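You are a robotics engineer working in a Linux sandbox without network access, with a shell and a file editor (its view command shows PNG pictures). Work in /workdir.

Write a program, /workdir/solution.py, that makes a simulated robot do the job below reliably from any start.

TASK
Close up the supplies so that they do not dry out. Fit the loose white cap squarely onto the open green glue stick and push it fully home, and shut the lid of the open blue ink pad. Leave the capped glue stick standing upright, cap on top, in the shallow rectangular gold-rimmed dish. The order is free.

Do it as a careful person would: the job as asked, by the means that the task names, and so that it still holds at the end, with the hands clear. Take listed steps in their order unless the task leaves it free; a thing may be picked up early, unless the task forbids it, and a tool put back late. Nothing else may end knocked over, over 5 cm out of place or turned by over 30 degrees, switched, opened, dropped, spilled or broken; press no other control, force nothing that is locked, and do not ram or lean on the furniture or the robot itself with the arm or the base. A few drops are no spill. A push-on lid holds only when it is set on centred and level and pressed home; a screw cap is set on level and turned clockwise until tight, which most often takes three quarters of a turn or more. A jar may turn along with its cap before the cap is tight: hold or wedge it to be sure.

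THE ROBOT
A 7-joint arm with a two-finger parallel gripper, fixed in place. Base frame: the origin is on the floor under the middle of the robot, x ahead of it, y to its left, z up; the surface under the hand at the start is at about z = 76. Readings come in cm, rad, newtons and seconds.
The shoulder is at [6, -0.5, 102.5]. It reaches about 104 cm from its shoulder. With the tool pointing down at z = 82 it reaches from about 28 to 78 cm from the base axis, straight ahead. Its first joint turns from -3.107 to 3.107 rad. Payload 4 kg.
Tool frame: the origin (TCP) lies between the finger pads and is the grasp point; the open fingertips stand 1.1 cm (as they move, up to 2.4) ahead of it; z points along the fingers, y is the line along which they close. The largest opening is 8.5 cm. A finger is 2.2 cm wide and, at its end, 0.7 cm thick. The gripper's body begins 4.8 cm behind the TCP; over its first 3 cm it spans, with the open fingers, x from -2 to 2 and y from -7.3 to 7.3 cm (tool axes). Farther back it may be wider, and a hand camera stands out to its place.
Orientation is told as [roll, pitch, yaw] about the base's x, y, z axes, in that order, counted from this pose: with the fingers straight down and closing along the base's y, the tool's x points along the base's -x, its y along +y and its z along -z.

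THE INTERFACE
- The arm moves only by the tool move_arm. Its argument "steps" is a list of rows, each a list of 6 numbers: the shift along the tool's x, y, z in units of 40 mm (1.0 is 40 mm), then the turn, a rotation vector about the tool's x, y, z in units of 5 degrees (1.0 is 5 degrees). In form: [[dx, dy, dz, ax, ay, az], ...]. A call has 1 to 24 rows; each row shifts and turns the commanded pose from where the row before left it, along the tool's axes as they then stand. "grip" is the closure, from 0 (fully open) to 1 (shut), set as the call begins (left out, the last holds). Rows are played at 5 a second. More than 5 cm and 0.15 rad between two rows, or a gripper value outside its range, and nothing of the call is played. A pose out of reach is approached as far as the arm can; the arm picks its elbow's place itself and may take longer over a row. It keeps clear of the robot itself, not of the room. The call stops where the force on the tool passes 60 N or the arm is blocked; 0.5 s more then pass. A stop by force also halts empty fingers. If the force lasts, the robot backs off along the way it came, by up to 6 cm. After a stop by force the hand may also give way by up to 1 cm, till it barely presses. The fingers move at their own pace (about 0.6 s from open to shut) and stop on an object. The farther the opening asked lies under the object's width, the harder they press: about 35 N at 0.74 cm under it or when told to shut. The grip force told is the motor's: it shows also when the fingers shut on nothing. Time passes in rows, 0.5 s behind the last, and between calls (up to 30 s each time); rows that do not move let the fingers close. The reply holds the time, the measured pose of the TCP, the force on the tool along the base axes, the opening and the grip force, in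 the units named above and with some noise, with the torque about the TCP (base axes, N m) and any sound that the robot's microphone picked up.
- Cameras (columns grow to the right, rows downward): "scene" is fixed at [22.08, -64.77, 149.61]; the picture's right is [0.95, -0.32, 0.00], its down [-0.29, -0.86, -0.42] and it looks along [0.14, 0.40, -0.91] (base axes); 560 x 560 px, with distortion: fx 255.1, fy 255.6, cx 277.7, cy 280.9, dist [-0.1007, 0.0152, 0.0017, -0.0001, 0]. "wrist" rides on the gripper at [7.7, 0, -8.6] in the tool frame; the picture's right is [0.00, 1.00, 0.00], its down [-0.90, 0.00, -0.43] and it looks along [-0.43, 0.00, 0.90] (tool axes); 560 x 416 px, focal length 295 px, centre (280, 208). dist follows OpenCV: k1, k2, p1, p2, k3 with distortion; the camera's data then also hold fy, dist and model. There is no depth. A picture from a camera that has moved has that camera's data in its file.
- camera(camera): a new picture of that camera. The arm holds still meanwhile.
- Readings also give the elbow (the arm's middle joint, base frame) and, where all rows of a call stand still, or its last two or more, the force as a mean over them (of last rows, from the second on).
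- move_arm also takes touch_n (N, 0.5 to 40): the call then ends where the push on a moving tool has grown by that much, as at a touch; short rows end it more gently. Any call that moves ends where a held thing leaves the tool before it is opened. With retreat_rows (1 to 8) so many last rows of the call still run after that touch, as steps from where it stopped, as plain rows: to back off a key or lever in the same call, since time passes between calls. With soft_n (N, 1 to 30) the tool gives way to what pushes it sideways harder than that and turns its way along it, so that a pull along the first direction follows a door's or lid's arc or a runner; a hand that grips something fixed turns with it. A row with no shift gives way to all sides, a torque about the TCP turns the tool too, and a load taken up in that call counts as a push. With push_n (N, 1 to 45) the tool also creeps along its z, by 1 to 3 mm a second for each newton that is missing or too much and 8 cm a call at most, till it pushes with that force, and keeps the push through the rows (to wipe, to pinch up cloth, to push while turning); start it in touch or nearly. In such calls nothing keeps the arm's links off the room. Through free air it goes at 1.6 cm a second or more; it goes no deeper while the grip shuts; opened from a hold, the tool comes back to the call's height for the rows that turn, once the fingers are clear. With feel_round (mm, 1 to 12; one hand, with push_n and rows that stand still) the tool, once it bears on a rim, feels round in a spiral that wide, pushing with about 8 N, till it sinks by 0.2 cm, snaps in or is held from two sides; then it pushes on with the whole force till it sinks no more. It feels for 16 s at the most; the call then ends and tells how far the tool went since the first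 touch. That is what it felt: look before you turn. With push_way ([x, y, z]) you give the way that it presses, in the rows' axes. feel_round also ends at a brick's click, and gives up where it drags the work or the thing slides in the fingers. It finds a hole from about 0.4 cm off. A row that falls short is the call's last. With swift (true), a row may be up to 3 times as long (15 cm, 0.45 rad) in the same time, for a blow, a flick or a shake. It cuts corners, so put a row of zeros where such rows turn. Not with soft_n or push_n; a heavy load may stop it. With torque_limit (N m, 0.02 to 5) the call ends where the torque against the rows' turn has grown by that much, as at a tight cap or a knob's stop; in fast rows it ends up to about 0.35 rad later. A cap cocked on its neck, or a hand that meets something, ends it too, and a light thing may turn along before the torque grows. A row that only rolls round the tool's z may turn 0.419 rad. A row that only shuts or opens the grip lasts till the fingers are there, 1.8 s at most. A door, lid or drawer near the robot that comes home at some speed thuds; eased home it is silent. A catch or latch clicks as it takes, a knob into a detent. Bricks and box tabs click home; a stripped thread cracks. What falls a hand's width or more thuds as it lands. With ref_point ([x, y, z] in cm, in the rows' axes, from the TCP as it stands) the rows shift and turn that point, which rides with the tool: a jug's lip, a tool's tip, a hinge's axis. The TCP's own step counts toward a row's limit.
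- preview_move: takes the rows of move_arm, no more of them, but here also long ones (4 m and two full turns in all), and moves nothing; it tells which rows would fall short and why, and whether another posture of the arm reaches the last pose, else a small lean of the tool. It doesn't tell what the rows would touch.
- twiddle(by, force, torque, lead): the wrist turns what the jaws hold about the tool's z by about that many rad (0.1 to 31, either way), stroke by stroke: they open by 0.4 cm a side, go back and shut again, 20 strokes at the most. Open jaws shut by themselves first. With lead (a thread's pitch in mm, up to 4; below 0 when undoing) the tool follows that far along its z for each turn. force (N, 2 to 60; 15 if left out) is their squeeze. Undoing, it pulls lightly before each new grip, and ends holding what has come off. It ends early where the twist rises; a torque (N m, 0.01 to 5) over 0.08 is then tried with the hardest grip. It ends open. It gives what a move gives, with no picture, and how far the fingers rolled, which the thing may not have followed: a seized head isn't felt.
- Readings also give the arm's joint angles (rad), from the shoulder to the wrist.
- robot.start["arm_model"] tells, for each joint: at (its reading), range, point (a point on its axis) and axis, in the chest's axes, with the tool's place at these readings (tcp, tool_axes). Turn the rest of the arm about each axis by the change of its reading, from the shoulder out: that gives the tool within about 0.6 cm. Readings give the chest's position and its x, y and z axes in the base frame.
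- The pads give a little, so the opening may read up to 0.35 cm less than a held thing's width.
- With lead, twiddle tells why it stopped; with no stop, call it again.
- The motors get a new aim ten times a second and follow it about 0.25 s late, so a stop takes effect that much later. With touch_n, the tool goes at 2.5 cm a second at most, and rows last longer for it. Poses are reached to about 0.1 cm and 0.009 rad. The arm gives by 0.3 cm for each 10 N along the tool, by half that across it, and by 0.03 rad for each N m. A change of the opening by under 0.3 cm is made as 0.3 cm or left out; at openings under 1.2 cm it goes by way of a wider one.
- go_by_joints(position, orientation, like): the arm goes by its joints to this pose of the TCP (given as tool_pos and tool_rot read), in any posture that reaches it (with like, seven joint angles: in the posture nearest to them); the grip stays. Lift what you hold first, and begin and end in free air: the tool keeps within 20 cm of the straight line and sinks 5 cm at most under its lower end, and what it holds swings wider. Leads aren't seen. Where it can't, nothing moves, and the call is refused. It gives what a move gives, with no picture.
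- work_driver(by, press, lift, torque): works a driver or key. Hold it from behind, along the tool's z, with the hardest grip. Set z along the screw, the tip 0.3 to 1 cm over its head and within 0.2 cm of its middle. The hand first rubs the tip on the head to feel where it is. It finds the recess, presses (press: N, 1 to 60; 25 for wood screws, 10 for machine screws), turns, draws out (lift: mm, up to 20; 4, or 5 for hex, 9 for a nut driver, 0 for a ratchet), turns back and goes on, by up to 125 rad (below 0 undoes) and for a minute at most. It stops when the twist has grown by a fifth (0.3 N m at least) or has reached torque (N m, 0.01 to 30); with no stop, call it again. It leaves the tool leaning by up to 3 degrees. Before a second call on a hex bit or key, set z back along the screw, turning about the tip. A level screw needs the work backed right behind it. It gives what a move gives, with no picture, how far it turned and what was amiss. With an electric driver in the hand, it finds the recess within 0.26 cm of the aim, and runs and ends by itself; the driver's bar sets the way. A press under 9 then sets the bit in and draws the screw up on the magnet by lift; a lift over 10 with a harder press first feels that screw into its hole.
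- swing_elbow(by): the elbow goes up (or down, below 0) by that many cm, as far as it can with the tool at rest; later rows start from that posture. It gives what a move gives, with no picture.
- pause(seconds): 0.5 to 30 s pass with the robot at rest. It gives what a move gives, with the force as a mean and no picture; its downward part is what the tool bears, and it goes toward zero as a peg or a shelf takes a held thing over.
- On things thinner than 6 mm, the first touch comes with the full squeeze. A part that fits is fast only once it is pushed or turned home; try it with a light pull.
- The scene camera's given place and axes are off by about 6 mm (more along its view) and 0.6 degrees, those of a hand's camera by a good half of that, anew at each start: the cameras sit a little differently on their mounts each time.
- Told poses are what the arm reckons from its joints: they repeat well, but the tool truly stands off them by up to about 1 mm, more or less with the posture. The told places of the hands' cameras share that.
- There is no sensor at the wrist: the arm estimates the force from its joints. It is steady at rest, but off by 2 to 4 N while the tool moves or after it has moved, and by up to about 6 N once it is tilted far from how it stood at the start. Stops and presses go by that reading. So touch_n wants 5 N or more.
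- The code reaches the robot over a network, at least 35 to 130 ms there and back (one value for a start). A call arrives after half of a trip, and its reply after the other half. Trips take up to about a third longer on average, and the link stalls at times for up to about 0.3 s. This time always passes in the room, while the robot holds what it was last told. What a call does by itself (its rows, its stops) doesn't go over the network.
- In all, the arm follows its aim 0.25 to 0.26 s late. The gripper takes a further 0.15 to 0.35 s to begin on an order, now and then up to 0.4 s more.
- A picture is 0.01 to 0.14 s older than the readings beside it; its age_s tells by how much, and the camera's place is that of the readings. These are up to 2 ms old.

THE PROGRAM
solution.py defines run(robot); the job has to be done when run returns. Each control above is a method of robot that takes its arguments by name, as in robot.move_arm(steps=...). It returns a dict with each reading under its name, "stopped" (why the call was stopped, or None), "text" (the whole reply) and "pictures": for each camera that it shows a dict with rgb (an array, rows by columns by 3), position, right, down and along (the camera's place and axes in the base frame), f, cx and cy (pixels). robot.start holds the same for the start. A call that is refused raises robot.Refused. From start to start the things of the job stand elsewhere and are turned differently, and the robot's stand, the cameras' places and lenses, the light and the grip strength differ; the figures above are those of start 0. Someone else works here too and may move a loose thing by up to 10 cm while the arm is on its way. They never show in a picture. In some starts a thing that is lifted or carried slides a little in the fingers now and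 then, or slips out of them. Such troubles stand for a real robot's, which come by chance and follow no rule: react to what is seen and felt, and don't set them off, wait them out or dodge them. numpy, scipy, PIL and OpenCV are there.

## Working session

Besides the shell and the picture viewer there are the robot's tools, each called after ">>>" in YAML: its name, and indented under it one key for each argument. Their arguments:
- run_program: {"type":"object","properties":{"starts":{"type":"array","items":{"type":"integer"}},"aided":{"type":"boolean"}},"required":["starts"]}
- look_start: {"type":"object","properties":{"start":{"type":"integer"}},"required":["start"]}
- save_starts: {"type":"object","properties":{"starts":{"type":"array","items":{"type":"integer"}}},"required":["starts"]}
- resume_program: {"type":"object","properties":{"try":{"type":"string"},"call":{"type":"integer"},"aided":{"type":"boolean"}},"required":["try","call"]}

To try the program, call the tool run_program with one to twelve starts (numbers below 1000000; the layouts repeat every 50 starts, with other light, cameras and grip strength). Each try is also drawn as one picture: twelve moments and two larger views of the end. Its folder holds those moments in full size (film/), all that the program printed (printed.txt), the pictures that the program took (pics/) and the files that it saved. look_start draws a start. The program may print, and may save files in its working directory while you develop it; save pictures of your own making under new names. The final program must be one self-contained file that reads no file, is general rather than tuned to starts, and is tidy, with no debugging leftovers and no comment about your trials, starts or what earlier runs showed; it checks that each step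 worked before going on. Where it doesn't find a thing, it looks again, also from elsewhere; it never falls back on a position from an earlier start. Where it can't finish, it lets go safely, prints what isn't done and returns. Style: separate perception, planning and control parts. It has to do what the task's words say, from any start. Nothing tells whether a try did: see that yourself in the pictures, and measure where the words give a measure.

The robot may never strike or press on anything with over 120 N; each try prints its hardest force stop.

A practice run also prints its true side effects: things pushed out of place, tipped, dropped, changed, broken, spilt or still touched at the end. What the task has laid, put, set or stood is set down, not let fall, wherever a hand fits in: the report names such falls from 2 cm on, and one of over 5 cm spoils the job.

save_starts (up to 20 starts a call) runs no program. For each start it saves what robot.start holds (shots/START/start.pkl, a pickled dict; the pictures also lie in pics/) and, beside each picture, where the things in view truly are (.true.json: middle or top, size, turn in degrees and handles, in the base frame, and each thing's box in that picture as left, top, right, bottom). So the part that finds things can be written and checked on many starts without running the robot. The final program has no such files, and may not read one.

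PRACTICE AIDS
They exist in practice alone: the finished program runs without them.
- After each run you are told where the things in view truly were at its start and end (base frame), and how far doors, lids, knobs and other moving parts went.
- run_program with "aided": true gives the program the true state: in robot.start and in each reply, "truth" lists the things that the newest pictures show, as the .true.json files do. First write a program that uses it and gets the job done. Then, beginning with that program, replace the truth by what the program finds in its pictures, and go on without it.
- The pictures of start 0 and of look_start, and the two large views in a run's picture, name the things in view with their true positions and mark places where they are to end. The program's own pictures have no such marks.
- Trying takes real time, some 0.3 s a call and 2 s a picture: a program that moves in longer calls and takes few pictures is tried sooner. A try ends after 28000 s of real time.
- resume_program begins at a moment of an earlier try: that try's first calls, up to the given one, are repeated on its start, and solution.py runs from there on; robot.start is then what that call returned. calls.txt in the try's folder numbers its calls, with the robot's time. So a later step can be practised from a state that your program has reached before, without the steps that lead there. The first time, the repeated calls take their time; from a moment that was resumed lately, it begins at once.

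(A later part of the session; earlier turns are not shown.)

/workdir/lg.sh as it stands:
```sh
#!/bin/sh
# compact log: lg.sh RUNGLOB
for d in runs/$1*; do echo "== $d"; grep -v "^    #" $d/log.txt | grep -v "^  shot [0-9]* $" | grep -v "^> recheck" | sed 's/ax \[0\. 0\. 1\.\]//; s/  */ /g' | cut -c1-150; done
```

```bash
cd /workdir; grep -n "raised Blocked" -B22 -A16 runs/029_start36/log.txt | sed 's/  */ /g' | cut -c1-200 | head -70;  grep -n "DROP" -B3 -A12 runs/029_start36/log.txt | sed 's/  */ /g' | cut -c1-160
```

```text
119- shot 20 
120- note stick capped q0.53 mid [ 59.95 -28.03 80.68] ax [0. 0. 1.] TRUE [59.9, -28.0, 80.1] tilt 0
121- #88 move n=7 {'touch_n': 8.0} [59.54, -27.81, 81.74] F [1.6, -1.2, -1.3] w 5.15 0.0 q [-0.5, 0.9, 0.0, 2.2, 0.0, -1.0, -0.0] t 185.1 
122- #89 move n=1 {'grip': 0.8} [59.55, -27.82, 81.76] F [1.7, -1.4, -1.4] w 2.59 23.7 q [-0.5, 0.9, 0.0, 2.2, 0.0, -1.0, -0.0] t 187.0 
123- #90 move n=2 [59.55, -27.82, 81.76] F [1.7, -1.4, -1.4] w 2.59 24.5 q [-0.5, 0.9, 0.0, 2.2, 0.0, -1.0, -0.0] t 188.0 
124-> locate dish
125- #92 move n=24 [30.04, -64.22, 89.61] F [1.7, 1.6, -2.9] w 2.59 24.5 q [-1.1, 0.7, 0.2, 2.0, 0.2, -0.6, -0.2] t 193.5 
126- #93 move n=4 [28.41, -65.7, 89.78] F [2.6, 1.2, -2.6] w 2.59 23.8 q [-1.1, 0.8, 0.2, 1.9, 0.2, -0.6, -0.3] t 194.9 
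127- shot 21 held capped q0.77 mid [ 28.56 -66.14 88.72] ax [-0. -0. 1.] TRUE [28.5, -66.1, 88.2] tilt 0
128-> examine
129- note dish dish q0.68 mid [ 35.25 -86.11 77.95] ax [0. 0. 1.] TRUE [35.2, -85.9, 77.1] tilt 0
130- #96 move n=11 [34.08, -83.69, 87.7] F [1.9, 2.1, -3.5] w 2.59 24.0 q [-1.2, 1.1, 0.1, 1.2, 0.2, -0.2, -0.3] t 200.5 
131- #97 move n=4 {'touch_n': 12.0} [34.1, -83.71, 86.34] F [3.0, 0.6, -3.2] w 2.59 24.4 q [-1.2, 1.1, 0.1, 1.2, 0.2, -0.2, -0.3] t 202.0 
132- #98 move n=3 {'touch_n': 12.0} [34.39, -83.77, 86.43] F [2.0, 2.1, -1.8] w 2.59 24.1 q [-1.2, 1.1, 0.1, 1.2, 0.2, -0.2, -0.3] t 203.2 
133-DROP
134- #99 move n=2 {'grip': 0.6} [33.87, -86.69, 86.39] F [2.7, -0.1, -1.0] w 3.49 0.0 q [-1.3, 1.2, -0.2, 0.8, 0.3, 0.3, -0.2] t 204.3 
135- #100 move n=3 {'grip': 0.8} [33.86, -86.7, 86.4] F [2.9, 0.4, -1.0] w 2.45 19.0 q [-1.3, 1.2, -0.2, 0.8, 0.3, 0.3, -0.2] t 205.9 
136- #101 move n=2 [33.87, -86.7, 86.41] F [2.9, 0.5, -1.2] w 2.45 19.7 q [-1.3, 1.2, -0.2, 0.8, 0.3, 0.3, -0.2] t 206.8 
137-> lower_onto
138- #103 move n=5 [33.85, -86.64, 87.95] F [2.8, 0.1, -3.1] w 2.45 18.9 q [-1.3, 1.1, 0.0, 1.0, 0.3, -0.1, -0.3] t 208.6 
139- #104 move n=6 {'touch_n': 12.0} [34.03, -86.94, 86.73] F [2.1, 1.2, -1.6] w 2.45 18.7 q [-1.2, 1.2, 0.1, 1.0, 0.3, -0.1, -0.3] t 210.7 stopped in row 5: the force on the tool changed by as much a
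140- #105 move n=3 [34.03, -86.95, 86.73] F [2.1, 0.9, -1.6] w 2.45 19.5 q [-1.2, 1.2, 0.1, 1.0, 0.3, -0.1, -0.3] t 211.9 
141:< lower_onto raised Blocked('the hand met something on its way')
142:< carry_to_dish raised Blocked('the hand met something on its way')
143-> free_hand
144- #106 move n=5 [34.03, -87.01, 88.91] F [4.3, 2.7, -3.5] w 2.41 19.1 q [-1.2, 1.1, 0.0, 1.0, 0.3, -0.1, -0.3] t 213.5 
145-> lower_onto
146- #108 move n=24 [55.89, -36.45, 88.12] F [0.8, 1.1, -2.9] w 2.41 18.9 q [-0.6, 0.7, 0.1, 2.2, 0.1, -0.8, -0.1] t 219.4 
147- #109 move n=6 [59.59, -27.85, 87.94] F [1.6, -1.1, -3.1] w 2.41 18.9 q [-0.5, 0.7, 0.0, 2.2, 0.0, -0.8, -0.1] t 221.2 
148- #110 move n=6 {'touch_n': 12.0} [59.69, -27.88, 86.05] F [2.8, 0.9, -3.4] w 2.41 19.3 q [-0.4, 0.8, 0.0, 2.2, 0.0, -0.9, -0.1] t 223.2 stopped in row 4: the force on the tool changed by as much a
149- #111 move n=3 [59.53, -27.83, 86.07] F [2.3, 0.2, -2.9] w 2.41 18.6 q [-0.4, 0.8, 0.1, 2.2, 0.0, -0.9, -0.0] t 224.4 
150:< lower_onto raised Blocked('the hand met something on its way')
151- #112 move n=23 {'touch_n': 6.0} [59.57, -27.87, 86.06] F [1.2, 1.6, -1.4] w 2.41 19.1 q [-0.4, 0.8, 0.1, 2.2, 0.0, -0.9, -0.0] t 225.5 stopped in row 3: the force on the tool changed by as much a
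152- #113 move n=3 [59.57, -27.87, 86.06] F [1.3, 1.6, -1.2] w 2.41 19.2 q [-0.4, 0.8, 0.1, 2.2, 0.0, -0.9, -0.0] t 226.7 
153- #114 move n=1 {'grip': 0.4} [59.57, -27.87, 86.06] F [1.3, 1.6, -1.3] w 5.08 0.1 q [-0.4, 0.8, 0.1, 2.2, 0.0, -0.9, -0.0] t 227.9 
154- #115 move n=5 [56.49, -26.26, 88.0] F [2.6, 0.5, -2.4] w 5.08 0.0 q [-0.4, 0.7, 0.1, 2.3, 0.0, -1.0, -0.0] t 229.5 
155-> locate stick
156- #117 move n=10 [52.1, -23.89, 100.36] F [1.2, 0.2, -3.4] w 5.08 0.0 q [-0.6, 0.3, -0.1, 1.7, 0.0, 0.8, -0.0] t 232.7 
157- shot 22 
158- #120 move n=13 [54.57, -14.63, 97.31] F [1.1, 0.3, -2.9] w 5.08 0.2 q [0.5, 0.4, 0.6, 1.8, 0.4, 0.7, -1.4] t 236.2 
159- shot 23 
160-> examine
161- note stick capped q0.65 mid [ 58.87 -28.16 80.68] ax [0. 0. 1.] TRUE [58.8, -28.1, 80.1] tilt 0
162-> carry_to_dish
163-> pick stick
164- #122 go_b n=0 [51.52, -28.41, 97.97] F [1.5, 0.1, -1.1] w 5.08 0.0 q [-1.0, 0.5, -0.0, 2.1, 1.4, -0.8, -0.6] t 242.3 
165- #123 move n=2 [51.53, -28.41, 97.96] F [1.4, 0.0, -1.1] w 5.08 0.0 q [-1.0, 0.5, -0.0, 2.1, 1.4, -0.8, -0.6] t 243.2 
166- #124 move n=2 {'grip': 0.4} [51.53, -28.41, 97.96] F [1.4, 0.0, -1.1] w 5.08 0.2 q [-1.0, 0.5, -0.0, 2.1, 1.4, -0.8, -0.6] t 244.2 
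130- #96 move n=11 [34.08, -83.69, 87.7] F [1.9, 2.1, -3.5] w 2.59 24.0 q [-1.2, 1.1, 0.1, 1.2, 0.2, -0.2, -0.3] t 200.5 
131- #97 move n=4 {'touch_n': 12.0} [34.1, -83.71, 86.34] F [3.0, 0.6, -3.2] w 2.59 24.4 q [-1.2, 1.1, 0.1, 1.2, 0.2, -0.2, -0.3] t 202.0 
132- #98 move n=3 {'touch_n': 12.0} [34.39, -83.77, 86.43] F [2.0, 2.1, -1.8] w 2.59 24.1 q [-1.2, 1.1, 0.1, 1.2, 0.2, -0.2, -0.3] t 203.2 
133:DROP
134- #99 move n=2 {'grip': 0.6} [33.87, -86.69, 86.39] F [2.7, -0.1, -1.0] w 3.49 0.0 q [-1.3, 1.2, -0.2, 0.8, 0.3, 0.3, -0.2] t 204.3 
135- #100 move n=3 {'grip': 0.8} [33.86, -86.7, 86.4] F [2.9, 0.4, -1.0] w 2.45 19.0 q [-1.3, 1.2, -0.2, 0.8, 0.3, 0.3, -0.2] t 205.9 
136- #101 move n=2 [33.87, -86.7, 86.41] F [2.9, 0.5, -1.2] w 2.45 19.7 q [-1.3, 1.2, -0.2, 0.8, 0.3, 0.3, -0.2] t 206.8 
137-> lower_onto
138- #103 move n=5 [33.85, -86.64, 87.95] F [2.8, 0.1, -3.1] w 2.45 18.9 q [-1.3, 1.1, 0.0, 1.0, 0.3, -0.1, -0.3] t 208.6 
139- #104 move n=6 {'touch_n': 12.0} [34.03, -86.94, 86.73] F [2.1, 1.2, -1.6] w 2.45 18.7 q [-1.2, 1.2, 0.1, 1.0, 0.3, -0.1, -0.3] t 210.7 stopped in row 5: th
140- #105 move n=3 [34.03, -86.95, 86.73] F [2.1, 0.9, -1.6] w 2.45 19.5 q [-1.2, 1.2, 0.1, 1.0, 0.3, -0.1, -0.3] t 211.9 
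141-< lower_onto raised Blocked('the hand met something on its way')
142-< carry_to_dish raised Blocked('the hand met something on its way')
143-> free_hand
144- #106 move n=5 [34.03, -87.01, 88.91] F [4.3, 2.7, -3.5] w 2.41 19.1 q [-1.2, 1.1, 0.0, 1.0, 0.3, -0.1, -0.3] t 213.5 
145-> lower_onto
```

```bash
cd /workdir; ./lg.sh 029_start48 | grep -A90 "DROP" | grep -v "^> examine\|^> locate\|^> pick" | cut -c1-135; tail -22 runs/029_start48/log.txt | grep "#" | sed 's/ q \[.*\] t / t /; s/  */ /g' | cut -c1-130
```

```text
DROP
< carry_to_dish raised Setback('what was held has slipped out')
> free_hand
 note stick capped q0.85 mid [ 80.58 -32.52 78.7 ] ax [-0.8 0.51 0.3 ] TRUE [81.2, -32.9, 78.7] tilt 79
> stand_up stick
> rake stick
 note stick capped q0.89 mid [ 81.88 -33.52 78.56] ax [-0.82 0.54 0.2 ] TRUE [82.3, -33.8, 78.7] tilt 79
> stand_up stick
> rake stick
 note stick capped q0.82 mid [ 81.95 -33.62 78.48] ax [-0.82 0.49 0.29] TRUE [82.5, -34.0, 78.6] tilt 79
> stand_up stick
> rake stick
 note stick capped q0.81 mid [ 82.23 -33.84 78.58] ax [-0.83 0.47 0.29] TRUE [82.9, -34.2, 78.6] tilt 80
> stand_up stick
> rake stick
 note stick capped q0.83 mid [ 82.37 -34.18 78.45] ax [-0.84 0.44 0.31] TRUE [83.0, -34.6, 78.6] tilt 80
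> stand_up stick
> rake stick
 note stick capped q0.86 mid [ 82.41 -34.22 78.39] ax [-0.85 0.43 0.32] TRUE [83.1, -34.6, 78.6] tilt 80
> stand_up stick
> rake stick
 note stick capped q0.81 mid [ 82.49 -34.26 78.39] ax [-0.85 0.43 0.29] TRUE [83.1, -34.6, 78.6] tilt 80
> stand_up stick
> rake stick
 note stick capped q0.90 mid [ 82.62 -34.38 78.51] ax [-0.88 0.44 0.2 ] TRUE [83.1, -34.6, 78.6] tilt 80
> stand_up stick
 note stick capped q0.71 mid [ 82.68 -34.42 78.51] ax [-0.88 0.43 0.2 ] TRUE [83.1, -34.6, 78.6] tilt 80
 note stick capped q0.68 mid [ 82.7 -34.43 78.51] ax [-0.88 0.43 0.2 ] TRUE [83.1, -34.6, 78.6] tilt 80
> lower_onto
< lower_onto raised Setback('what was held has slipped out')
< stand_up raised Setback('what was held has slipped out')
> free_hand
 note stick capped q0.84 mid [ 68.93 -32.17 77.18] ax [0.07 1. 0. ] TRUE [69.0, -32.7, 77.3] tilt 90
> stand_up stick
 note stick capped q0.69 mid [ 69. -32.44 77.18] ax [0.07 1. 0. ] TRUE [69.0, -32.7, 77.3] tilt 90
 note stick capped q0.69 mid [ 68.99 -32.4 77.18] ax [0.07 1. 0. ] TRUE [69.0, -32.7, 77.3] tilt 90
> lower_onto
 shot 43 held capped q0.68 mid [68.24 -6.02 82.97] ax [-0.05 0.01 1. ] SLID TRUE [68.1, -6.0, 82.4] tilt 1
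 shot 44 held capped q0.70 mid [67.96 -5.97 82.76] ax [ 0. -0. 1.] TRUE [67.8, -5.9, 82.2] tilt 4
 shot 45 held capped q0.63 mid [67.98 -5.97 80.86] ax [ 0. -0. 1.] TRUE [67.9, -5.9, 80.2] tilt 4
< lower_onto True
> let_go
 note stick capped q0.63 mid [67.46 -5.79 80.68] TRUE [67.6, -5.9, 80.1] tilt 0
> carry_to_dish
 note stick capped q0.58 mid [67.52 -5.85 80.68] TRUE [67.6, -5.9, 80.1] tilt 0
 note stick capped q0.47 mid [67.54 -5.87 80.68] TRUE [67.6, -5.9, 80.1] tilt 0
 shot 49 held capped q0.67 mid [ 66.78 -27.56 88.04] ax [ 0. -0. 1.] TRUE [66.8, -27.5, 87.4] tilt 0
 note dish dish q0.70 mid [ 86.53 -38.8 77.95] TRUE [86.6, -38.8, 77.1] tilt 0
> lower_onto
 shot 50 held capped q0.64 mid [ 86.26 -40.22 83.45] ax [-0.05 0.03 1. ] SLID TRUE [86.3, -40.2, 82.9] tilt 4
 shot 51 held capped q0.62 mid [ 86.08 -40.06 83.66] ax [-0. 0. 1.] TRUE [86.1, -40.1, 83.1] tilt 1
 shot 52 held capped q0.67 mid [ 86.13 -40.08 81.39] ax [-0.01 0. 1. ] TRUE [86.1, -40.1, 80.8] tilt 1
< lower_onto True
> let_go
 note stick capped q0.60 mid [ 86.16 -40.02 81.27] TRUE [86.2, -40.1, 80.8] tilt 0
 note dish dish q0.64 mid [ 86.54 -38.74 77.95] TRUE [86.6, -38.8, 77.1] tilt 0
 #286 move n=3 [85.5, -39.76, 85.0] F [0.8, 0.1, -1.5] w 2.48 20.6 t 599.8 
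 #288 move n=16 {'touch_n': 6.0} [85.54, -39.78, 82.73] F [3.1, -1.0, 0.2] w 2.48 20.4 t 604.6 stopped in row 14: the force on the
 #289 move n=3 [85.54, -39.78, 82.73] F [3.1, -1.0, -0.2] w 2.48 20.9 t 605.8 
 #291 move n=1 {'grip': 0.61} [85.53, -39.78, 82.73] F [3.1, -1.0, -0.7] w 3.29 0.0 t 608.7 
 #292 move n=1 {'grip': 0.34} [85.54, -39.78, 82.73] F [3.0, -1.0, -0.6] w 5.61 0.0 t 609.9 
 #293 move n=7 [80.99, -37.52, 85.97] F [0.6, -2.3, -2.0] w 5.61 0.0 t 611.9 
 #295 move n=9 [70.54, -32.38, 97.5] F [0.0, -0.7, -2.0] w 5.61 0.0 t 614.4 
 #298 move n=2 [70.54, -32.38, 97.5] F [0.0, -0.7, -2.0] w 5.61 0.0 t 619.6 
 #299 move n=6 {'touch_n': 12.0} [70.85, -31.31, 94.1] F [-0.1, -0.5, -0.9] w 5.61 0.3 t 622.1 
```

```bash
cd /workdir; ls; wc -l src/*; cat mk.sh; cat ed.py
```

```text
R.pkl
ana0.py
ba.py
cal.pkl
col.py
crop.py
dev.py
ds.py
e.py
e1.py
ed.py
fing.py
fing2.py
fing3.py
hand.pkl
lg.sh
lib0.py
lib1.py
m2.py
main.py
mk.sh
mkhand.py
mont.py
mounts.pkl
o1.txt
o2.txt
old_main.py
p0.py
p1.py
p2.py
p3.py
pics
runs
sc_dish.py
sc_drop.py
sc_ends.py
sc_late.py
sc_lib.py
sc_move.py
scen.py
shots
show.py
sm.sh
solution.py
src
start0
summ.py
sv.py
t1.py
t2.py
t3.py
t4.py
t5.py
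t6.py
t7.py
tc.py
th.py
v
x.py
y.py
  149 src/a_geometry.py
  454 src/b_perception.py
  388 src/c_planning.py
  624 src/d_control.py
 1615 total
#!/bin/sh
cd /workdir; cat src/a_geometry.py src/b_perception.py src/c_planning.py src/d_control.py > main.py
if [ "$1" = final ]; then cp main.py solution.py; else cat main.py dev.py $1 > solution.py; fi
python -c "import ast;ast.parse(open('solution.py').read())"; wc -l main.py
class F:
    def __init__(s,p): s.p='/workdir/src/'+p; s.s=open(s.p).read()
    def rep(s,a,b):
        assert s.s.count(a)==1,(s.s.count(a),a); s.s=s.s.replace(a,b); return s
    def between(s,a,b,new):
        assert s.s.count(a)==1,(s.s.count(a),a); i=s.s.index(a); j=s.s.index(b,i+1); s.s=s.s[:i]+new+s.s[j:]; return s
    def __enter__(s): return s
    def __exit__(s,t,*a):
        if t is None: open(s.p,'w').write(s.s)
G,P,C,D='a_geometry.py','b_perception.py','c_planning.py','d_control.py'
```

```bash
cd /workdir; cat src/a_geometry.py src/b_perception.py
```

```text
"""Shut the ink pad, cap the glue stick and stand it in the dish.

Lengths are in cm, angles in rad and forces in N. The file has five parts: geometry, the shapes
of the things, perception (all by the wrist camera), planning, and control.
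"""
import collections
import itertools

import cv2
import numpy as np
from scipy.optimize import least_squares
from scipy.spatial.transform import Rotation

# ------------------------------------------------------------------------------------------------
# Geometry
# ------------------------------------------------------------------------------------------------

UP = np.array([0.0, 0.0, 1.0])
FLAT = np.array([1.0, 1.0, 0.0])
DEG = np.pi / 180
TABLE_Z = 76.0

Pose = collections.namedtuple("Pose", "point axes")
Part = collections.namedtuple("Part", "points colour")  # a convex body; a shape is a list of parts


def turn(vector):
    return Rotation.from_rotvec(vector).as_matrix()


def rotation_between(start, end):
    """The rotation vector, in the start's axes, that leads to the end's axes."""
    return Rotation.from_matrix(start.axes.T @ end.axes).as_rotvec()


def compose(outer, inner):
    return Pose(outer.point + outer.axes @ inner.point, outer.axes @ inner.axes)


def inverse(pose):
    return Pose(-pose.axes.T @ pose.point, pose.axes.T)


def direction(angle):
    return np.array([np.cos(angle), np.sin(angle), 0.0])


def angle_of(vector):
    return np.arctan2(vector[1], vector[0])


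def wrap(angle):
    return (angle + np.pi) % (2 * np.pi) - np.pi


def apart(first, second):
    """The distance as seen from above."""
    return np.linalg.norm((first - second)[..., :2], axis=-1)


def ramp(value, low, high):
    return np.clip((value - low) / (high - low), 0.0, 1.0)


def grid(*ranges):
    return np.array(list(itertools.product(*ranges)), float)


def oblong(length, width, corner):
    """Points round a rectangle with rounded corners that is centred on the origin."""
    angles = np.linspace(0.0, np.pi / 2, 9)
    quarter = np.column_stack([length / 2 - corner * (1 - np.cos(angles)),
                               width / 2 - corner * (1 - np.sin(angles))])
    return np.vstack([quarter * signs for signs in ((1, 1), (-1, 1), (-1, -1), (1, -1))])


def prism(outline, low, high, colour=None):
    return Part(np.array([[x, y, z] for z in (low, high) for x, y in outline]), colour)


def rod(radius, low, high, colour=None):
    return prism(oblong(2 * radius, 2 * radius, radius), low, high, colour)


def block(xs, ys, zs, colour=None):
    return Part(grid(xs, ys, zs), colour)


def moved(shape, pose):
    return [Part(pose.point + part.points @ pose.axes.T, part.colour) for part in shape]


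def corners(shape):
    return np.vstack([part.points for part in shape])


def middle(shape, pose):
    points = corners(shape)
    return pose.point + pose.axes @ (points.min(axis=0) + points.max(axis=0)) / 2


# ------------------------------------------------------------------------------------------------
# Shapes. A thing's origin is the middle of its underside as it stands, with z upward.
# ------------------------------------------------------------------------------------------------

CAP_LENGTH = 2.7
CAP_SEAT = 6.65  # height of the cap's mouth on the stick when it is home
GLUE_TOP = 8.3
KNOB_LENGTH = 0.95
CAP_SHELL = Part(corners([rod(1.29, 0.0, 2.48), rod(1.09, 2.48, CAP_LENGTH)]), "white")
CAP = [CAP_SHELL, rod(1.0, 0.0, 0.0, "dim")]  # the mouth shows as a dim disc
BARREL = [rod(1.22, 0.0, KNOB_LENGTH, "white"), rod(1.25, KNOB_LENGTH, CAP_SEAT, "green")]
OPEN_STICK = BARREL + [rod(1.03, CAP_SEAT, 7.7, "white"), rod(0.9, 7.7, GLUE_TOP, "white")]
CAPPED_STICK = BARREL + moved([CAP_SHELL], Pose(CAP_SEAT * UP, np.eye(3)))

# The pad's hinge runs along its x, and the lid comes down toward its +y.
HINGE = np.array([0.0, -3.8, 1.0])
LID_ANGLE = 110 * DEG
LID_THICKNESS = 0.85
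LID = [block((-5.2, 5.2), (0.1, 7.5), (0.0, LID_THICKNESS), "black")]
OPEN_PAD = [block((-5.0, 5.0), (-3.5, 3.5), (0.0, 1.0), "black"),
            block((-4.5, 4.5), (-3.0, 3.0), (1.2, 1.3), "blue"),
            *moved(LID, Pose(HINGE, turn([LID_ANGLE, 0.0, 0.0])))]
SHUT_PAD = [block((-5.15, 5.15), (-3.7, 3.7), (1.8, 1.85), "white")]

DISH_FLOOR, DISH_RIM = 0.6, 2.0
DISH = [prism(oblong(15.7, 11.1, 1.9), DISH_RIM - 0.1, DISH_RIM, "white")]
DISH_ROOM = np.array([5.8, 3.5])  # how far from the dish's middle the stick stands flat


def finger_reach(width):
    """How far the fingertips stand ahead of the TCP; they swing forward as they close."""
    return 1.1 + 0.95 * (np.sqrt(5.7 ** 2 - (width / 2 - 0.52) ** 2) - 4.3)


def hand_shape(width):
    """The gripper in the tool frame: exact finger pads, and rough colourless hulls of the rest."""
    tip, gap = finger_reach(width), width / 2
    pad = [(x, y, tip - 3.68 + max(z, 0.0))
           for x, z in oblong(2.2, 7.36, 0.5) for y in (gap, gap + 0.65)]
    back = [(1.1, gap + 0.75, tip - 0.4), (0.6, gap + 1.5, tip - 0.6), (1.9, gap + 1.9, tip - 4.2),
            (-1.2, gap + 0.2, tip - 3.68), (-1.2, gap, tip - 5.0), (1.9, gap + 1.0, tip - 6.0)]
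    links = [(x, y, z) for x in (-2.0, 2.0) for y, z in
             ((gap + 0.5, tip - 4.2), (gap + 3.3, tip - 5.0), (0.9, -7.0), (7.5, -7.0))]
    fingers = [Part(np.array(points) * [1, side, 1], colour) for side in (-1, 1)
               for points, colour in ((pad, "black"), (back, None), (links, None))]
    return fingers + [block((-2.2, 2.2), (-4.5, 4.5), (-8.0, -5.4))]


# ------------------------------------------------------------------------------------------------
# Perception
# ------------------------------------------------------------------------------------------------

Model = collections.namedtuple("Model", "shape key rests")  # key: the colour that marks it out


class Thing(collections.namedtuple("Thing", "shape pose quality")):
    """A shape as it was seen. The quality runs from 0 to 1."""

    @property
    def middle(self):
        return middle(self.shape, self.pose)

    @property
    def axis(self):
        return self.pose.axes[:, 2]

    @property
    def upright(self):
        return self.axis[2] > 0.9

    @property
    def lying(self):
        return abs(self.axis[2]) < 0.9

    @property
    def parts(self):
        return moved(self.shape, self.pose)


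def rests(count, lean=0.0, height=0.0, span=2 * np.pi):
    """Ways in which a shape may rest on a level surface, spread over its turns about z."""
    return [Pose(height * UP, turn(yaw * UP) @ turn([0.0, lean, 0.0]))
            for yaw in np.arange(count) * span / count]


MODELS = {
    "stick": [Model(shape, "green", ways) for shape in (OPEN_STICK, CAPPED_STICK)
              for ways in (rests(1), rests(20, np.pi / 2, 1.27))],
    "cap": [Model(CAP, "white", ways)
            for ways in (rests(1), rests(12, np.pi / 2, 1.29), rests(1, np.pi, CAP_LENGTH))],
    "pad": [Model(OPEN_PAD, "blue", rests(16))],
    "dish": [Model(DISH, "white", rests(10, span=np.pi))],
}
UNKNOWN = 0.5  # the share of every colour where the picture shows nothing
LEAST_QUALITY = {"stick": 0.36, "cap": 0.42, "pad": 0.33, "dish": 0.47}
FAINT = 0.6  # this share of it is worth a closer look, and enough for a thing at its known place


def smoothed(picture, blur):
    return cv2.GaussianBlur(picture["rgb"].astype(np.float32), (0, 0), blur) + 4


def chroma(image):
    return np.log(image[..., 0] / image[..., 1]), np.log(image[..., 2] / image[..., 1])


def wood_colour(pictures):
    """The table's colour as this camera renders it; the floor is wooden too, but darker."""
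    pixels = np.vstack([smoothed(picture, 2.0)[::4, ::4].reshape(-1, 3) for picture in pictures])
    red, blue = chroma(pixels)
    wood = pixels[(red > 0.0) & (red < 0.5) & (blue > -0.7) & (blue < -0.12)]
    return np.median(wood[wood[:, 1] > 0.85 * np.percentile(wood[:, 1], 80)], axis=0)


def colour_maps(image):
    """How much each pixel is of each colour, for an image that is divided by the wood's colour."""
    red, blue = chroma(image)
    light = np.log(image.mean(axis=2))
    pale = 3.09 * blue - 2.28 * red  # 0 on wood and 1 on white
    green = -0.805 * red - 0.594 * blue  # across that line
    return {
        "white": ramp(pale, 0.15, 0.45) * ramp(pale, 2.0, 1.5) * ramp(abs(green), 0.14, 0.07)
        * ramp(light, -0.9, -0.55),
        "green": ramp(red, -0.10, -0.22) * ramp(green, 0.05, 0.13) * ramp(light, -1.4, -1.1),
        "blue": ramp(blue, 0.5, 0.7) * ramp(red, -0.15, -0.3),
        "black": ramp(light, -0.55, -0.85) * ramp(blue, 0.7, 0.5),
        "dim": ramp(light, -0.1, -0.35),
        "wood": ramp(np.hypot(red, blue), 0.13, 0.08) * ramp(light, -0.8, -0.6),
    }


def sample(image, pixels, method=cv2.INTER_LINEAR):
    """The image's values at a list or a table of pixels; zero outside it."""
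    table = np.float32(pixels if pixels.ndim == 3 else pixels[None])
    values = cv2.remap(image, table[..., 0], table[..., 1], method)
    return values if pixels.ndim == 3 else values[0]


class View:
    """A picture with its camera's pose. What the parts in `cover` hide is left out."""

    def __init__(self, picture, camera, wood, cover=()):
        self.camera = camera
        self.focal = picture["f"]
        self.centre = np.array([picture["cx"], picture["cy"]]) - 0.5
        image = np.float32(smoothed(picture, 0.7) / wood)
        self.size = image.shape[:2]
        self.visible = np.float32(self.paint(cover)[0] < 0)
        self.colours = {name: share * self.visible for name, share in colour_maps(image).items()}
        self.pyramids = {name: [share + UNKNOWN * (1 - self.visible)] for name, share in self.colours.items()}
        for levels in self.pyramids.values():
            for _ in range(3):
                levels.append(cv2.pyrDown(levels[-1]))
        red, green, blue = cv2.split(image)
        self.tones = cv2.merge([(red + green + blue) / 3, 2 * (red - green), 2 * (blue - green)])

    def project(self, points):
        local = (points - self.camera.point) @ self.camera.axes
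        return self.centre + self.focal * local[..., :2] / np.maximum(local[..., 2:], 0.5)

    def on_level(self, pixels, z):
        """Where the rays of these pixels come down to the height z."""
        axes, origin = self.camera.axes, self.camera.point
        rays = (pixels - self.centre) / self.focal @ axes[:, :2].T + axes[:, 2]
        return origin + rays * (z - origin[2]) / np.minimum(rays[..., 2:], -0.05)

    def share(self, colour, points):
        """How much of a colour the picture shows at these points."""
        return sample(self.colours[colour], self.project(points)).mean()

    def paint(self, parts, origin=(0, 0), size=None, scale=1):
        """The number of the part that each pixel would show (else -1), and each part's outline."""
        owner = np.full(size or self.size, -1, np.int16)
        outlines = {}
        distances = [np.linalg.norm(part.points.mean(axis=0) - self.camera.point) for part in parts]
        for index in np.argsort(distances)[::-1]:
            pixels = self.project(parts[index].points) / scale - origin
            outlines[index] = cv2.convexHull(np.float32(pixels), returnPoints=False).ravel()
            polygon = np.int32(np.round(16 * pixels[outlines[index]]))
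            cv2.fillConvexPoly(owner, polygon, int(index), shift=4)
        return owner, outlines


def outline_points(view, parts):
    """Points on the visible outlines of the coloured parts, and their normals in the picture."""
    owner, outlines = view.paint(parts)
    colourless = [index for index, part in enumerate(parts) if part.colour is None]
    points, normals = [], []
    for index in set(outlines) - set(colourless):
        ring = parts[index].points[outlines[index]]
        sides = np.linalg.norm(view.project(np.roll(ring, -1, axis=0)) - view.project(ring), axis=1)
        starts, length = np.cumsum(sides) - sides, max(sides.sum(), 4.0)
        marks = np.arange(0.0, length, max(2.0, length / 120))
        before, here, after = (
            np.column_stack([np.interp(marks + shift, starts, axis, period=length)
                             for axis in ring.T]) for shift in (-0.7, 0.0, 0.7))
        pixels = view.project(here)
        outward = (view.project(after) - view.project(before))[:, ::-1] * [1, -1]
        outward /= np.linalg.norm(outward, axis=1, keepdims=True) + 1e-9
        inner, outer = (sample(owner + 1, pixels + shift * outward, cv2.INTER_NEAREST) - 1
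                        for shift in (-1, 2))
        seen = ((inner == index) & ~np.isin(outer, colourless)
                & (sample(view.visible, pixels + 2 * outward) > 0.99))
        points.append(here[seen])
        normals.append(outward[seen])
    return np.vstack(points), np.vstack(normals)


def nearest_edges(view, pixels, normals, reach):
    """How far along each normal the clearest edge lies, and how clear it is (0 to 1)."""
    offsets = np.arange(-reach - 0.75, reach + 0.76, 0.25)
    across = pixels[:, None] + offsets[:, None] * normals[:, None]
    along = (normals[:, ::-1] * [1, -1])[:, None]
    profile = sum(sample(view.tones, across + shift * along) for shift in (-1.5, 0.0, 1.5)) / 3
    steps = np.linalg.norm(profile[:, 6:] - profile[:, :-6], axis=2)
    offsets = offsets[3:-3]
    best = np.argmax(steps * (1 - 0.3 * (offsets / reach) ** 2), axis=1)
    strength = steps[np.arange(len(best)), best] * (abs(offsets[best]) < reach)
    return offsets[best], ramp(strength, 0.04, 0.16)


def refine(views, shape, pose, spread, frame=np.eye(3), reaches=(5, 3, 2, 2)):
    """Draw a shape's outline onto the pictures' edges, which are sought within `reaches` pixels.

    `spread` tells how unsure the pose is along and about the axes of `frame`; 0 holds it fixed.
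    The result's quality is the share of the outline that lies on an edge.
    """
    free = np.flatnonzero(spread)

    def posed(values):
        change = np.zeros(6)
        change[free] = values * np.asarray(spread)[free]
        return Pose(pose.point + frame @ change[:3], turn(frame @ change[3:]) @ pose.axes)

    def misses(values):
        trial = posed(values)
        return np.concatenate([
            np.sum((view.project(trial.point + local @ trial.axes.T) - edges) * normals, axis=1)
            for view, local, edges, normals in matches])

    def cost(values):
        gaps = misses(values) / (0.3 * reach)
        return np.append(np.sign(gaps) * np.sqrt(weights * np.log1p(gaps ** 2)), 1.5 * values)

    best = np.zeros(len(free))
    for reach in reaches:
        now, matches, weights = posed(best), [], []
        for view in views:
            points, normals = outline_points(view, moved(shape, now))
            if len(points) < 10:
                return Thing(shape, now, 0.0)
            offsets, clearness = nearest_edges(view, view.project(points), normals, reach)
            edges = view.project(points) + offsets[:, None] * normals
            matches.append((view, (points - now.point) @ now.axes, edges, normals))
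            weights = np.append(weights, clearness)
        best = least_squares(cost, best, max_nfev=12).x
    return Thing(shape, posed(best), np.mean(weights * (abs(misses(best)) < 1.0)))


def match_colours(view, model, pose, leeway):
    """Slide a shape over its level, by up to `leeway`, to where the picture's colours fit best."""
    parts, centre = moved(model.shape, pose), middle(model.shape, pose)
    pixels = view.project(corners(parts))
    level = int(np.log2(np.clip(np.ptp(pixels, axis=0).min() / 20, 1, 8)))
    scale = 2 ** level
    extent = np.ptp(pixels, axis=0) / scale
    if extent.max() > 200:
        return Thing(model.shape, pose, 0.0)
    window = int(np.ceil(leeway * view.focal / np.linalg.norm(centre - view.camera.point) / scale))
    rim = int(max(2, round(0.12 * extent.min())))
    origin = np.floor(pixels.min(axis=0) / scale).astype(int) - rim - 1
    size = np.ceil(extent).astype(int) + 2 * rim + 3
    owner, _ = view.paint(parts, origin, tuple(size[::-1]), scale)
    cut = np.float32([[1, 0, window - origin[0]], [0, 1, window - origin[1]]])
    scores = weights = 0.0
    for colour in {part.colour for part in parts}:
        inside = np.float32([part.colour == colour for part in parts] + [False])[owner]
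        kernel, weight = inside / max(inside.sum(), 40), min(inside.sum() / 40, 1.0)
        if colour == model.key:
            brush = cv2.getStructuringElement(cv2.MORPH_ELLIPSE, (2 * rim + 1, 2 * rim + 1))
            around = cv2.dilate(inside, brush) - inside
            kernel, weight = 2 * (kernel - around / max(around.sum(), 40)), 2.0
        patch = cv2.warpAffine(view.pyramids[colour][level], cut, tuple(size + 2 * window),
                               borderValue=UNKNOWN)
        scores, weights = scores + cv2.matchTemplate(patch, kernel, cv2.TM_CCORR), weights + weight
    _, score, _, place = cv2.minMaxLoc(scores / weights)
    found = view.on_level(view.project(centre) + (np.array(place) - window) * scale, centre[2])
    return Thing(model.shape, Pose(pose.point + found - centre, pose.axes), score)


def fit(view, model, pose, leeway):
    """Fit a model near a pose, first by its colours and then by its edges."""
    spread = [1.0, 1.0, 0.0, 0.0, 0.0, 0.2 if len(model.rests) > 1 else 0.0]
    rough = match_colours(view, model, pose, leeway)
    fine = refine([view], model.shape, rough.pose, spread, reaches=(8, 5, 3, 2, 2))
    return fine._replace(quality=fine.quality * match_colours(view, model, fine.pose, 0.05).quality)


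def best_of(things):
    return max(things, key=lambda thing: thing.quality, default=None)


def search(view, model, floor, near, radius):
    """The likeliest few places of a model that rests on the level `floor`, within a circle."""
    extent = np.ptp(corners(model.shape), axis=0).max()
    cell = max(2.5, extent / 3)
    marked = np.argwhere(cv2.blur(view.colours[model.key], (5, 5))[::2, ::2] > 0.5)[:, ::-1] * 2.0
    spots = view.on_level(marked, floor + middle(model.shape, model.rests[0])[2])
    spots = spots[apart(spots, near) < radius]
    guesses = []
    for spot in np.unique(np.round(spots[:, :2] / cell), axis=0) * cell:
        poses = [Pose(np.append(spot - middle(model.shape, rest)[:2], floor) + rest.point, rest.axes)
                 for rest in model.rests]
        guesses.append(best_of(match_colours(view, model, pose, 0.7 * cell) for pose in poses))
    found = []
    for guess in sorted(guesses, key=lambda guess: -guess.quality):
        distinct = all(apart(guess.middle, other.middle) > extent / 2 for other in found)
        if guess.quality > 0.25 and distinct and len(found) < 4:
            found.append(fit(view, model, guess.pose, 1.0))
    return found


def level_frame(axis):
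    along = direction(angle_of(axis))
    return np.column_stack([along, np.cross(UP, along), UP])


def reversed_pose(pose, length):
    """A pose turned end for end within the first `length` along its z."""
    return compose(pose, Pose(length * UP, turn([0.0, np.pi, 0.0])))


def triangulate(views, thing):
    """How a thing rests, from several sides: it may lie on or lean against something else."""
    centre = middle(thing.shape, Pose(np.zeros(3), np.eye(3)))
    shape = moved(thing.shape, Pose(-centre, np.eye(3)))
    frame = level_frame(thing.axis)
    ray = views[0].camera.point - thing.middle
    fits = []
    for height in (0.0, 0.4, 1.2, 2.0, 2.8):
        pitch = 0.2 if height and thing.shape is not CAP else 0.0
        if thing.shape is CAP:
            ways = [rest.axes for model in MODELS["cap"] for rest in model.rests]
        else:
            ways = [turn(lean * frame[:, 1]) @ thing.pose.axes for lean in {0.0, -1.5 * pitch, 1.5 * pitch}]
        fits += [refine(views, shape, Pose(thing.middle + height * ray / ray[2], axes),
                        [1.0, 1.0, min(height, 0.5), 0.0, pitch, 0.2], frame, (8, 5, 3, 2, 2))
                 for axes in ways]
        if best_of(fits).quality > 0.8:
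            break
    best = best_of(fits)
    return Thing(thing.shape, compose(best.pose, Pose(-centre, np.eye(3))), best.quality)


def ends_checked(views, stick):
    """The lying stick, open or capped and either way round, whichever its outline shows."""
    poses = stick.pose, reversed_pose(stick.pose, KNOB_LENGTH + CAP_SEAT)
    return best_of(refine(views, shape, pose, [0.3, 0.1, 0.1, 0.0, 0.0, 0.01], level_frame(stick.axis), (3, 2, 2))
                   for shape in (OPEN_STICK, CAPPED_STICK) for pose in poses)


def mouth_checked(view, cap):
    """The cap, turned end for end if need be: its open end shows dimmer than the rim round it."""
    sight = view.camera.point - cap.middle
    facing = sight @ cap.axis / np.linalg.norm(sight)
    end = cap.pose.point + CAP_LENGTH * (facing > 0) * cap.axis
    across = np.cross(cap.axis, sight + 1e-6)
    across /= np.linalg.norm(across)

    def light(radius, angles):
        ring = np.outer(np.cos(angles), across) + np.outer(np.sin(angles), np.cross(across, cap.axis))
        return np.median(sample(view.tones, view.project(end + radius * ring))[:, 0])

    sides = grid((0.0, np.pi), np.linspace(-0.5, 0.5, 7)).sum(axis=1)
    hollow = light(0.5, np.arange(16) * np.pi / 8) < 0.85 * light(1.14, sides)
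    if abs(facing) < 0.25 or hollow == (facing < 0):
        return cap
    return cap._replace(pose=reversed_pose(cap.pose, CAP_LENGTH))


def refit(view, name, known, leeway):
    """A known thing measured anew; None if it does not show within `leeway` of its place."""
    model = min((model for model in MODELS[name] if model.shape is known.shape),
                key=lambda model: abs(model.rests[0].axes[2, 2] - known.axis[2]))
    thing = fit(view, model, known.pose, leeway)
    there = thing.quality > FAINT * LEAST_QUALITY[name] and apart(thing.middle, known.middle) < leeway
    return thing if there else None


def overlaps(view, thing, other):
    """Whether the middle of a thing lies within another thing's outline in the picture."""
    owner, _ = view.paint(other.parts)
    return sample(owner + 1, view.project(thing.middle[None]), cv2.INTER_NEAREST)[0] > 0


def find_mount(pictures, told, wood, width):
    """The camera's true pose in the tool frame, from where the finger pads show; else None."""
    spread = [0.4, 0.4, 0.6, 0.001, 0.001, 0.005]
    hand = best_of(
        refine([view], hand_shape(width), Pose(depth * told.axes[:, 2], np.eye(3)), spread,
               told.axes, (24, 12, 6, 3, 2, 2))
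        for view in (View(picture, told, wood) for picture in pictures)
        for depth in (0.0, -0.7, 0.7))
    return compose(inverse(hand.pose), told) if hand.quality > 0.7 else None


def fit_in_hand(view, tool, held, earlier_up):
    """A held thing as it now sits in the tool frame. It may have swung in the pads and slid down,
    also while `earlier_up` (in the tool frame) still pointed up."""
    across = tool.axes[:, 1]
    pads = Pose(tool.point + 0.8 * tool.axes[:, 2], tool.axes)
    inner = compose(inverse(pads), compose(tool, held.pose))
    shape = moved(held.shape, inner)
    swing = 0.01 if held.shape is CAP else 0.08  # the cap is too short to show a small swing
    earlier = tool.axes @ earlier_up
    fits = []
    for up in [UP] if earlier[2] > 0.9 else [UP, earlier, (UP + earlier) / np.linalg.norm(UP + earlier)]:
        frame = np.column_stack([np.cross(across, up), across, up])
        for drop, lean in grid(np.arange(0.0, 2.1, 0.5), (0.0, -1.5 * swing, 1.5 * swing)):
            thing = refine([view], shape, Pose(pads.point - drop * up, turn(lean * across) @ pads.axes),
                           [0.08, 0.05, 0.4, 0.0, swing, 0.0], frame, (9, 5, 2, 2))
            if (thing.pose.point - pads.point) @ up < 0.4:
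                fits.append(thing)
    slid = best_of(fits)
    same = refine([view], shape, pads, [0.04, 0.05, 0.04, 0.0, 0.008, 0.0], pads.axes, (2, 2))
    if slid and slid.quality > max(0.4, same.quality + 0.12):
        return Thing(held.shape, compose(inverse(tool), compose(slid.pose, inner)), slid.quality)
    return held._replace(quality=same.quality)


def stick_hangs_from(view, cap, stood):
    """Whether the stick shows under a lifted cap rather than at the pose where it stood."""
    spread, reaches = [0.12, 0.12, 0.0, 0.0, 0.0, 0.0], (3, 2, 2)
    foot = compose(cap, Pose(-CAP_SEAT * UP, np.eye(3)))
    return (refine([view], BARREL, foot, spread, reaches=reaches).quality
            > max(0.3, refine([view], BARREL, stood, spread, reaches=reaches).quality))


def shut_pad(view, pad):
    """The pad if its lid's label lies flat over the base and no ink shows, else None."""
    model = Model(SHUT_PAD, "white", rests(8, span=np.pi))
    for top in [fit(view, model, pad.pose, 1.5), *search(view, model, TABLE_Z, pad.middle, 14.0)]:
        ink = top.pose.point + grid(range(-4, 5), range(-3, 4), [1.3]) @ top.pose.axes.T
        if top.quality > 0.3 and view.share("white", ink) > 0.5 and view.share("blue", ink) < 0.2:
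            return top
    return None


def places_in_dish(view, dish):
    """Places on the dish's floor, those first that are near its middle and clear of trinkets."""
    xs, ys = np.meshgrid(np.arange(-64, 65) / 10, np.arange(-42, 43) / 10)
    floor = dish.pose.point + np.dstack([xs, ys, np.full(xs.shape, DISH_FLOOR)]) @ dish.pose.axes.T
    light = sample(view.tones, view.project(floor))[..., 0] + 0.01
    plain = cv2.resize(cv2.medianBlur(light[::4, ::4].copy(), 5), light.shape[::-1])
    marks = np.minimum(4 * abs(light / plain - 1), 1.5) ** 2
    cost = cv2.GaussianBlur(marks, (0, 0), 14) + 0.003 * (xs ** 2 + 2 * ys ** 2)
    inner = (abs(xs) < DISH_ROOM[0] - 1.5) & (abs(ys) < DISH_ROOM[1] - 1.4)
    places = []
    for place in floor[inner][np.argsort(cost[inner])]:
        if all(apart(place, other) > 1.5 for other in places):
            places.append(place)
    return places


def in_dish(point, dish, margin=0.6):
    return np.all(abs((point - dish.pose.point) @ dish.pose.axes)[:2] < DISH_ROOM + margin)


class TableMap:
    """Where the table was bare when it was last seen."""
    CELL = 0.5
    CORNER = np.array([-30.0, -100.0])

    def __init__(self):
        xs, ys = np.meshgrid(np.arange(260), np.arange(400))
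        self.points = np.dstack([self.CORNER + self.CELL * np.dstack([xs, ys]),
                                 np.full(xs.shape, TABLE_Z)])
        self.bare = np.zeros(xs.shape, np.float32)

    def update(self, view):
        pixels = view.project(self.points)
        seen = (sample(view.visible, pixels) > 0.99) & (apart(self.points, view.camera.point) < 35)
        self.bare[seen] = sample(view.colours["wood"], pixels)[seen]

    def vacate(self, point):
        self.bare[apart(self.points, point) < 3.5] = 1.0

    def clutter(self, points):
        """The share of these points that are not over bare table."""
        return 1 - sample(self.bare, (points[:, :2] - self.CORNER) / self.CELL).mean()

    def free_places(self, anchors):
        """Bare places and the room round each. Lying between the anchors, they are on the table."""
        room = self.CELL * cv2.distanceTransform(
            np.uint8(cv2.medianBlur(self.bare, 3) > 0.5), cv2.DIST_L2, 3)
        between = np.zeros(room.shape, np.uint8)
        cells = np.int32((np.array(anchors)[:, :2] - self.CORNER) / self.CELL)
        cv2.fillConvexPoly(between, cv2.convexHull(cells), 1)
        free = ((between > 0) & (room > 2.5))[::4, ::4]
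        return self.points[::4, ::4][free], room[::4, ::4][free]
```

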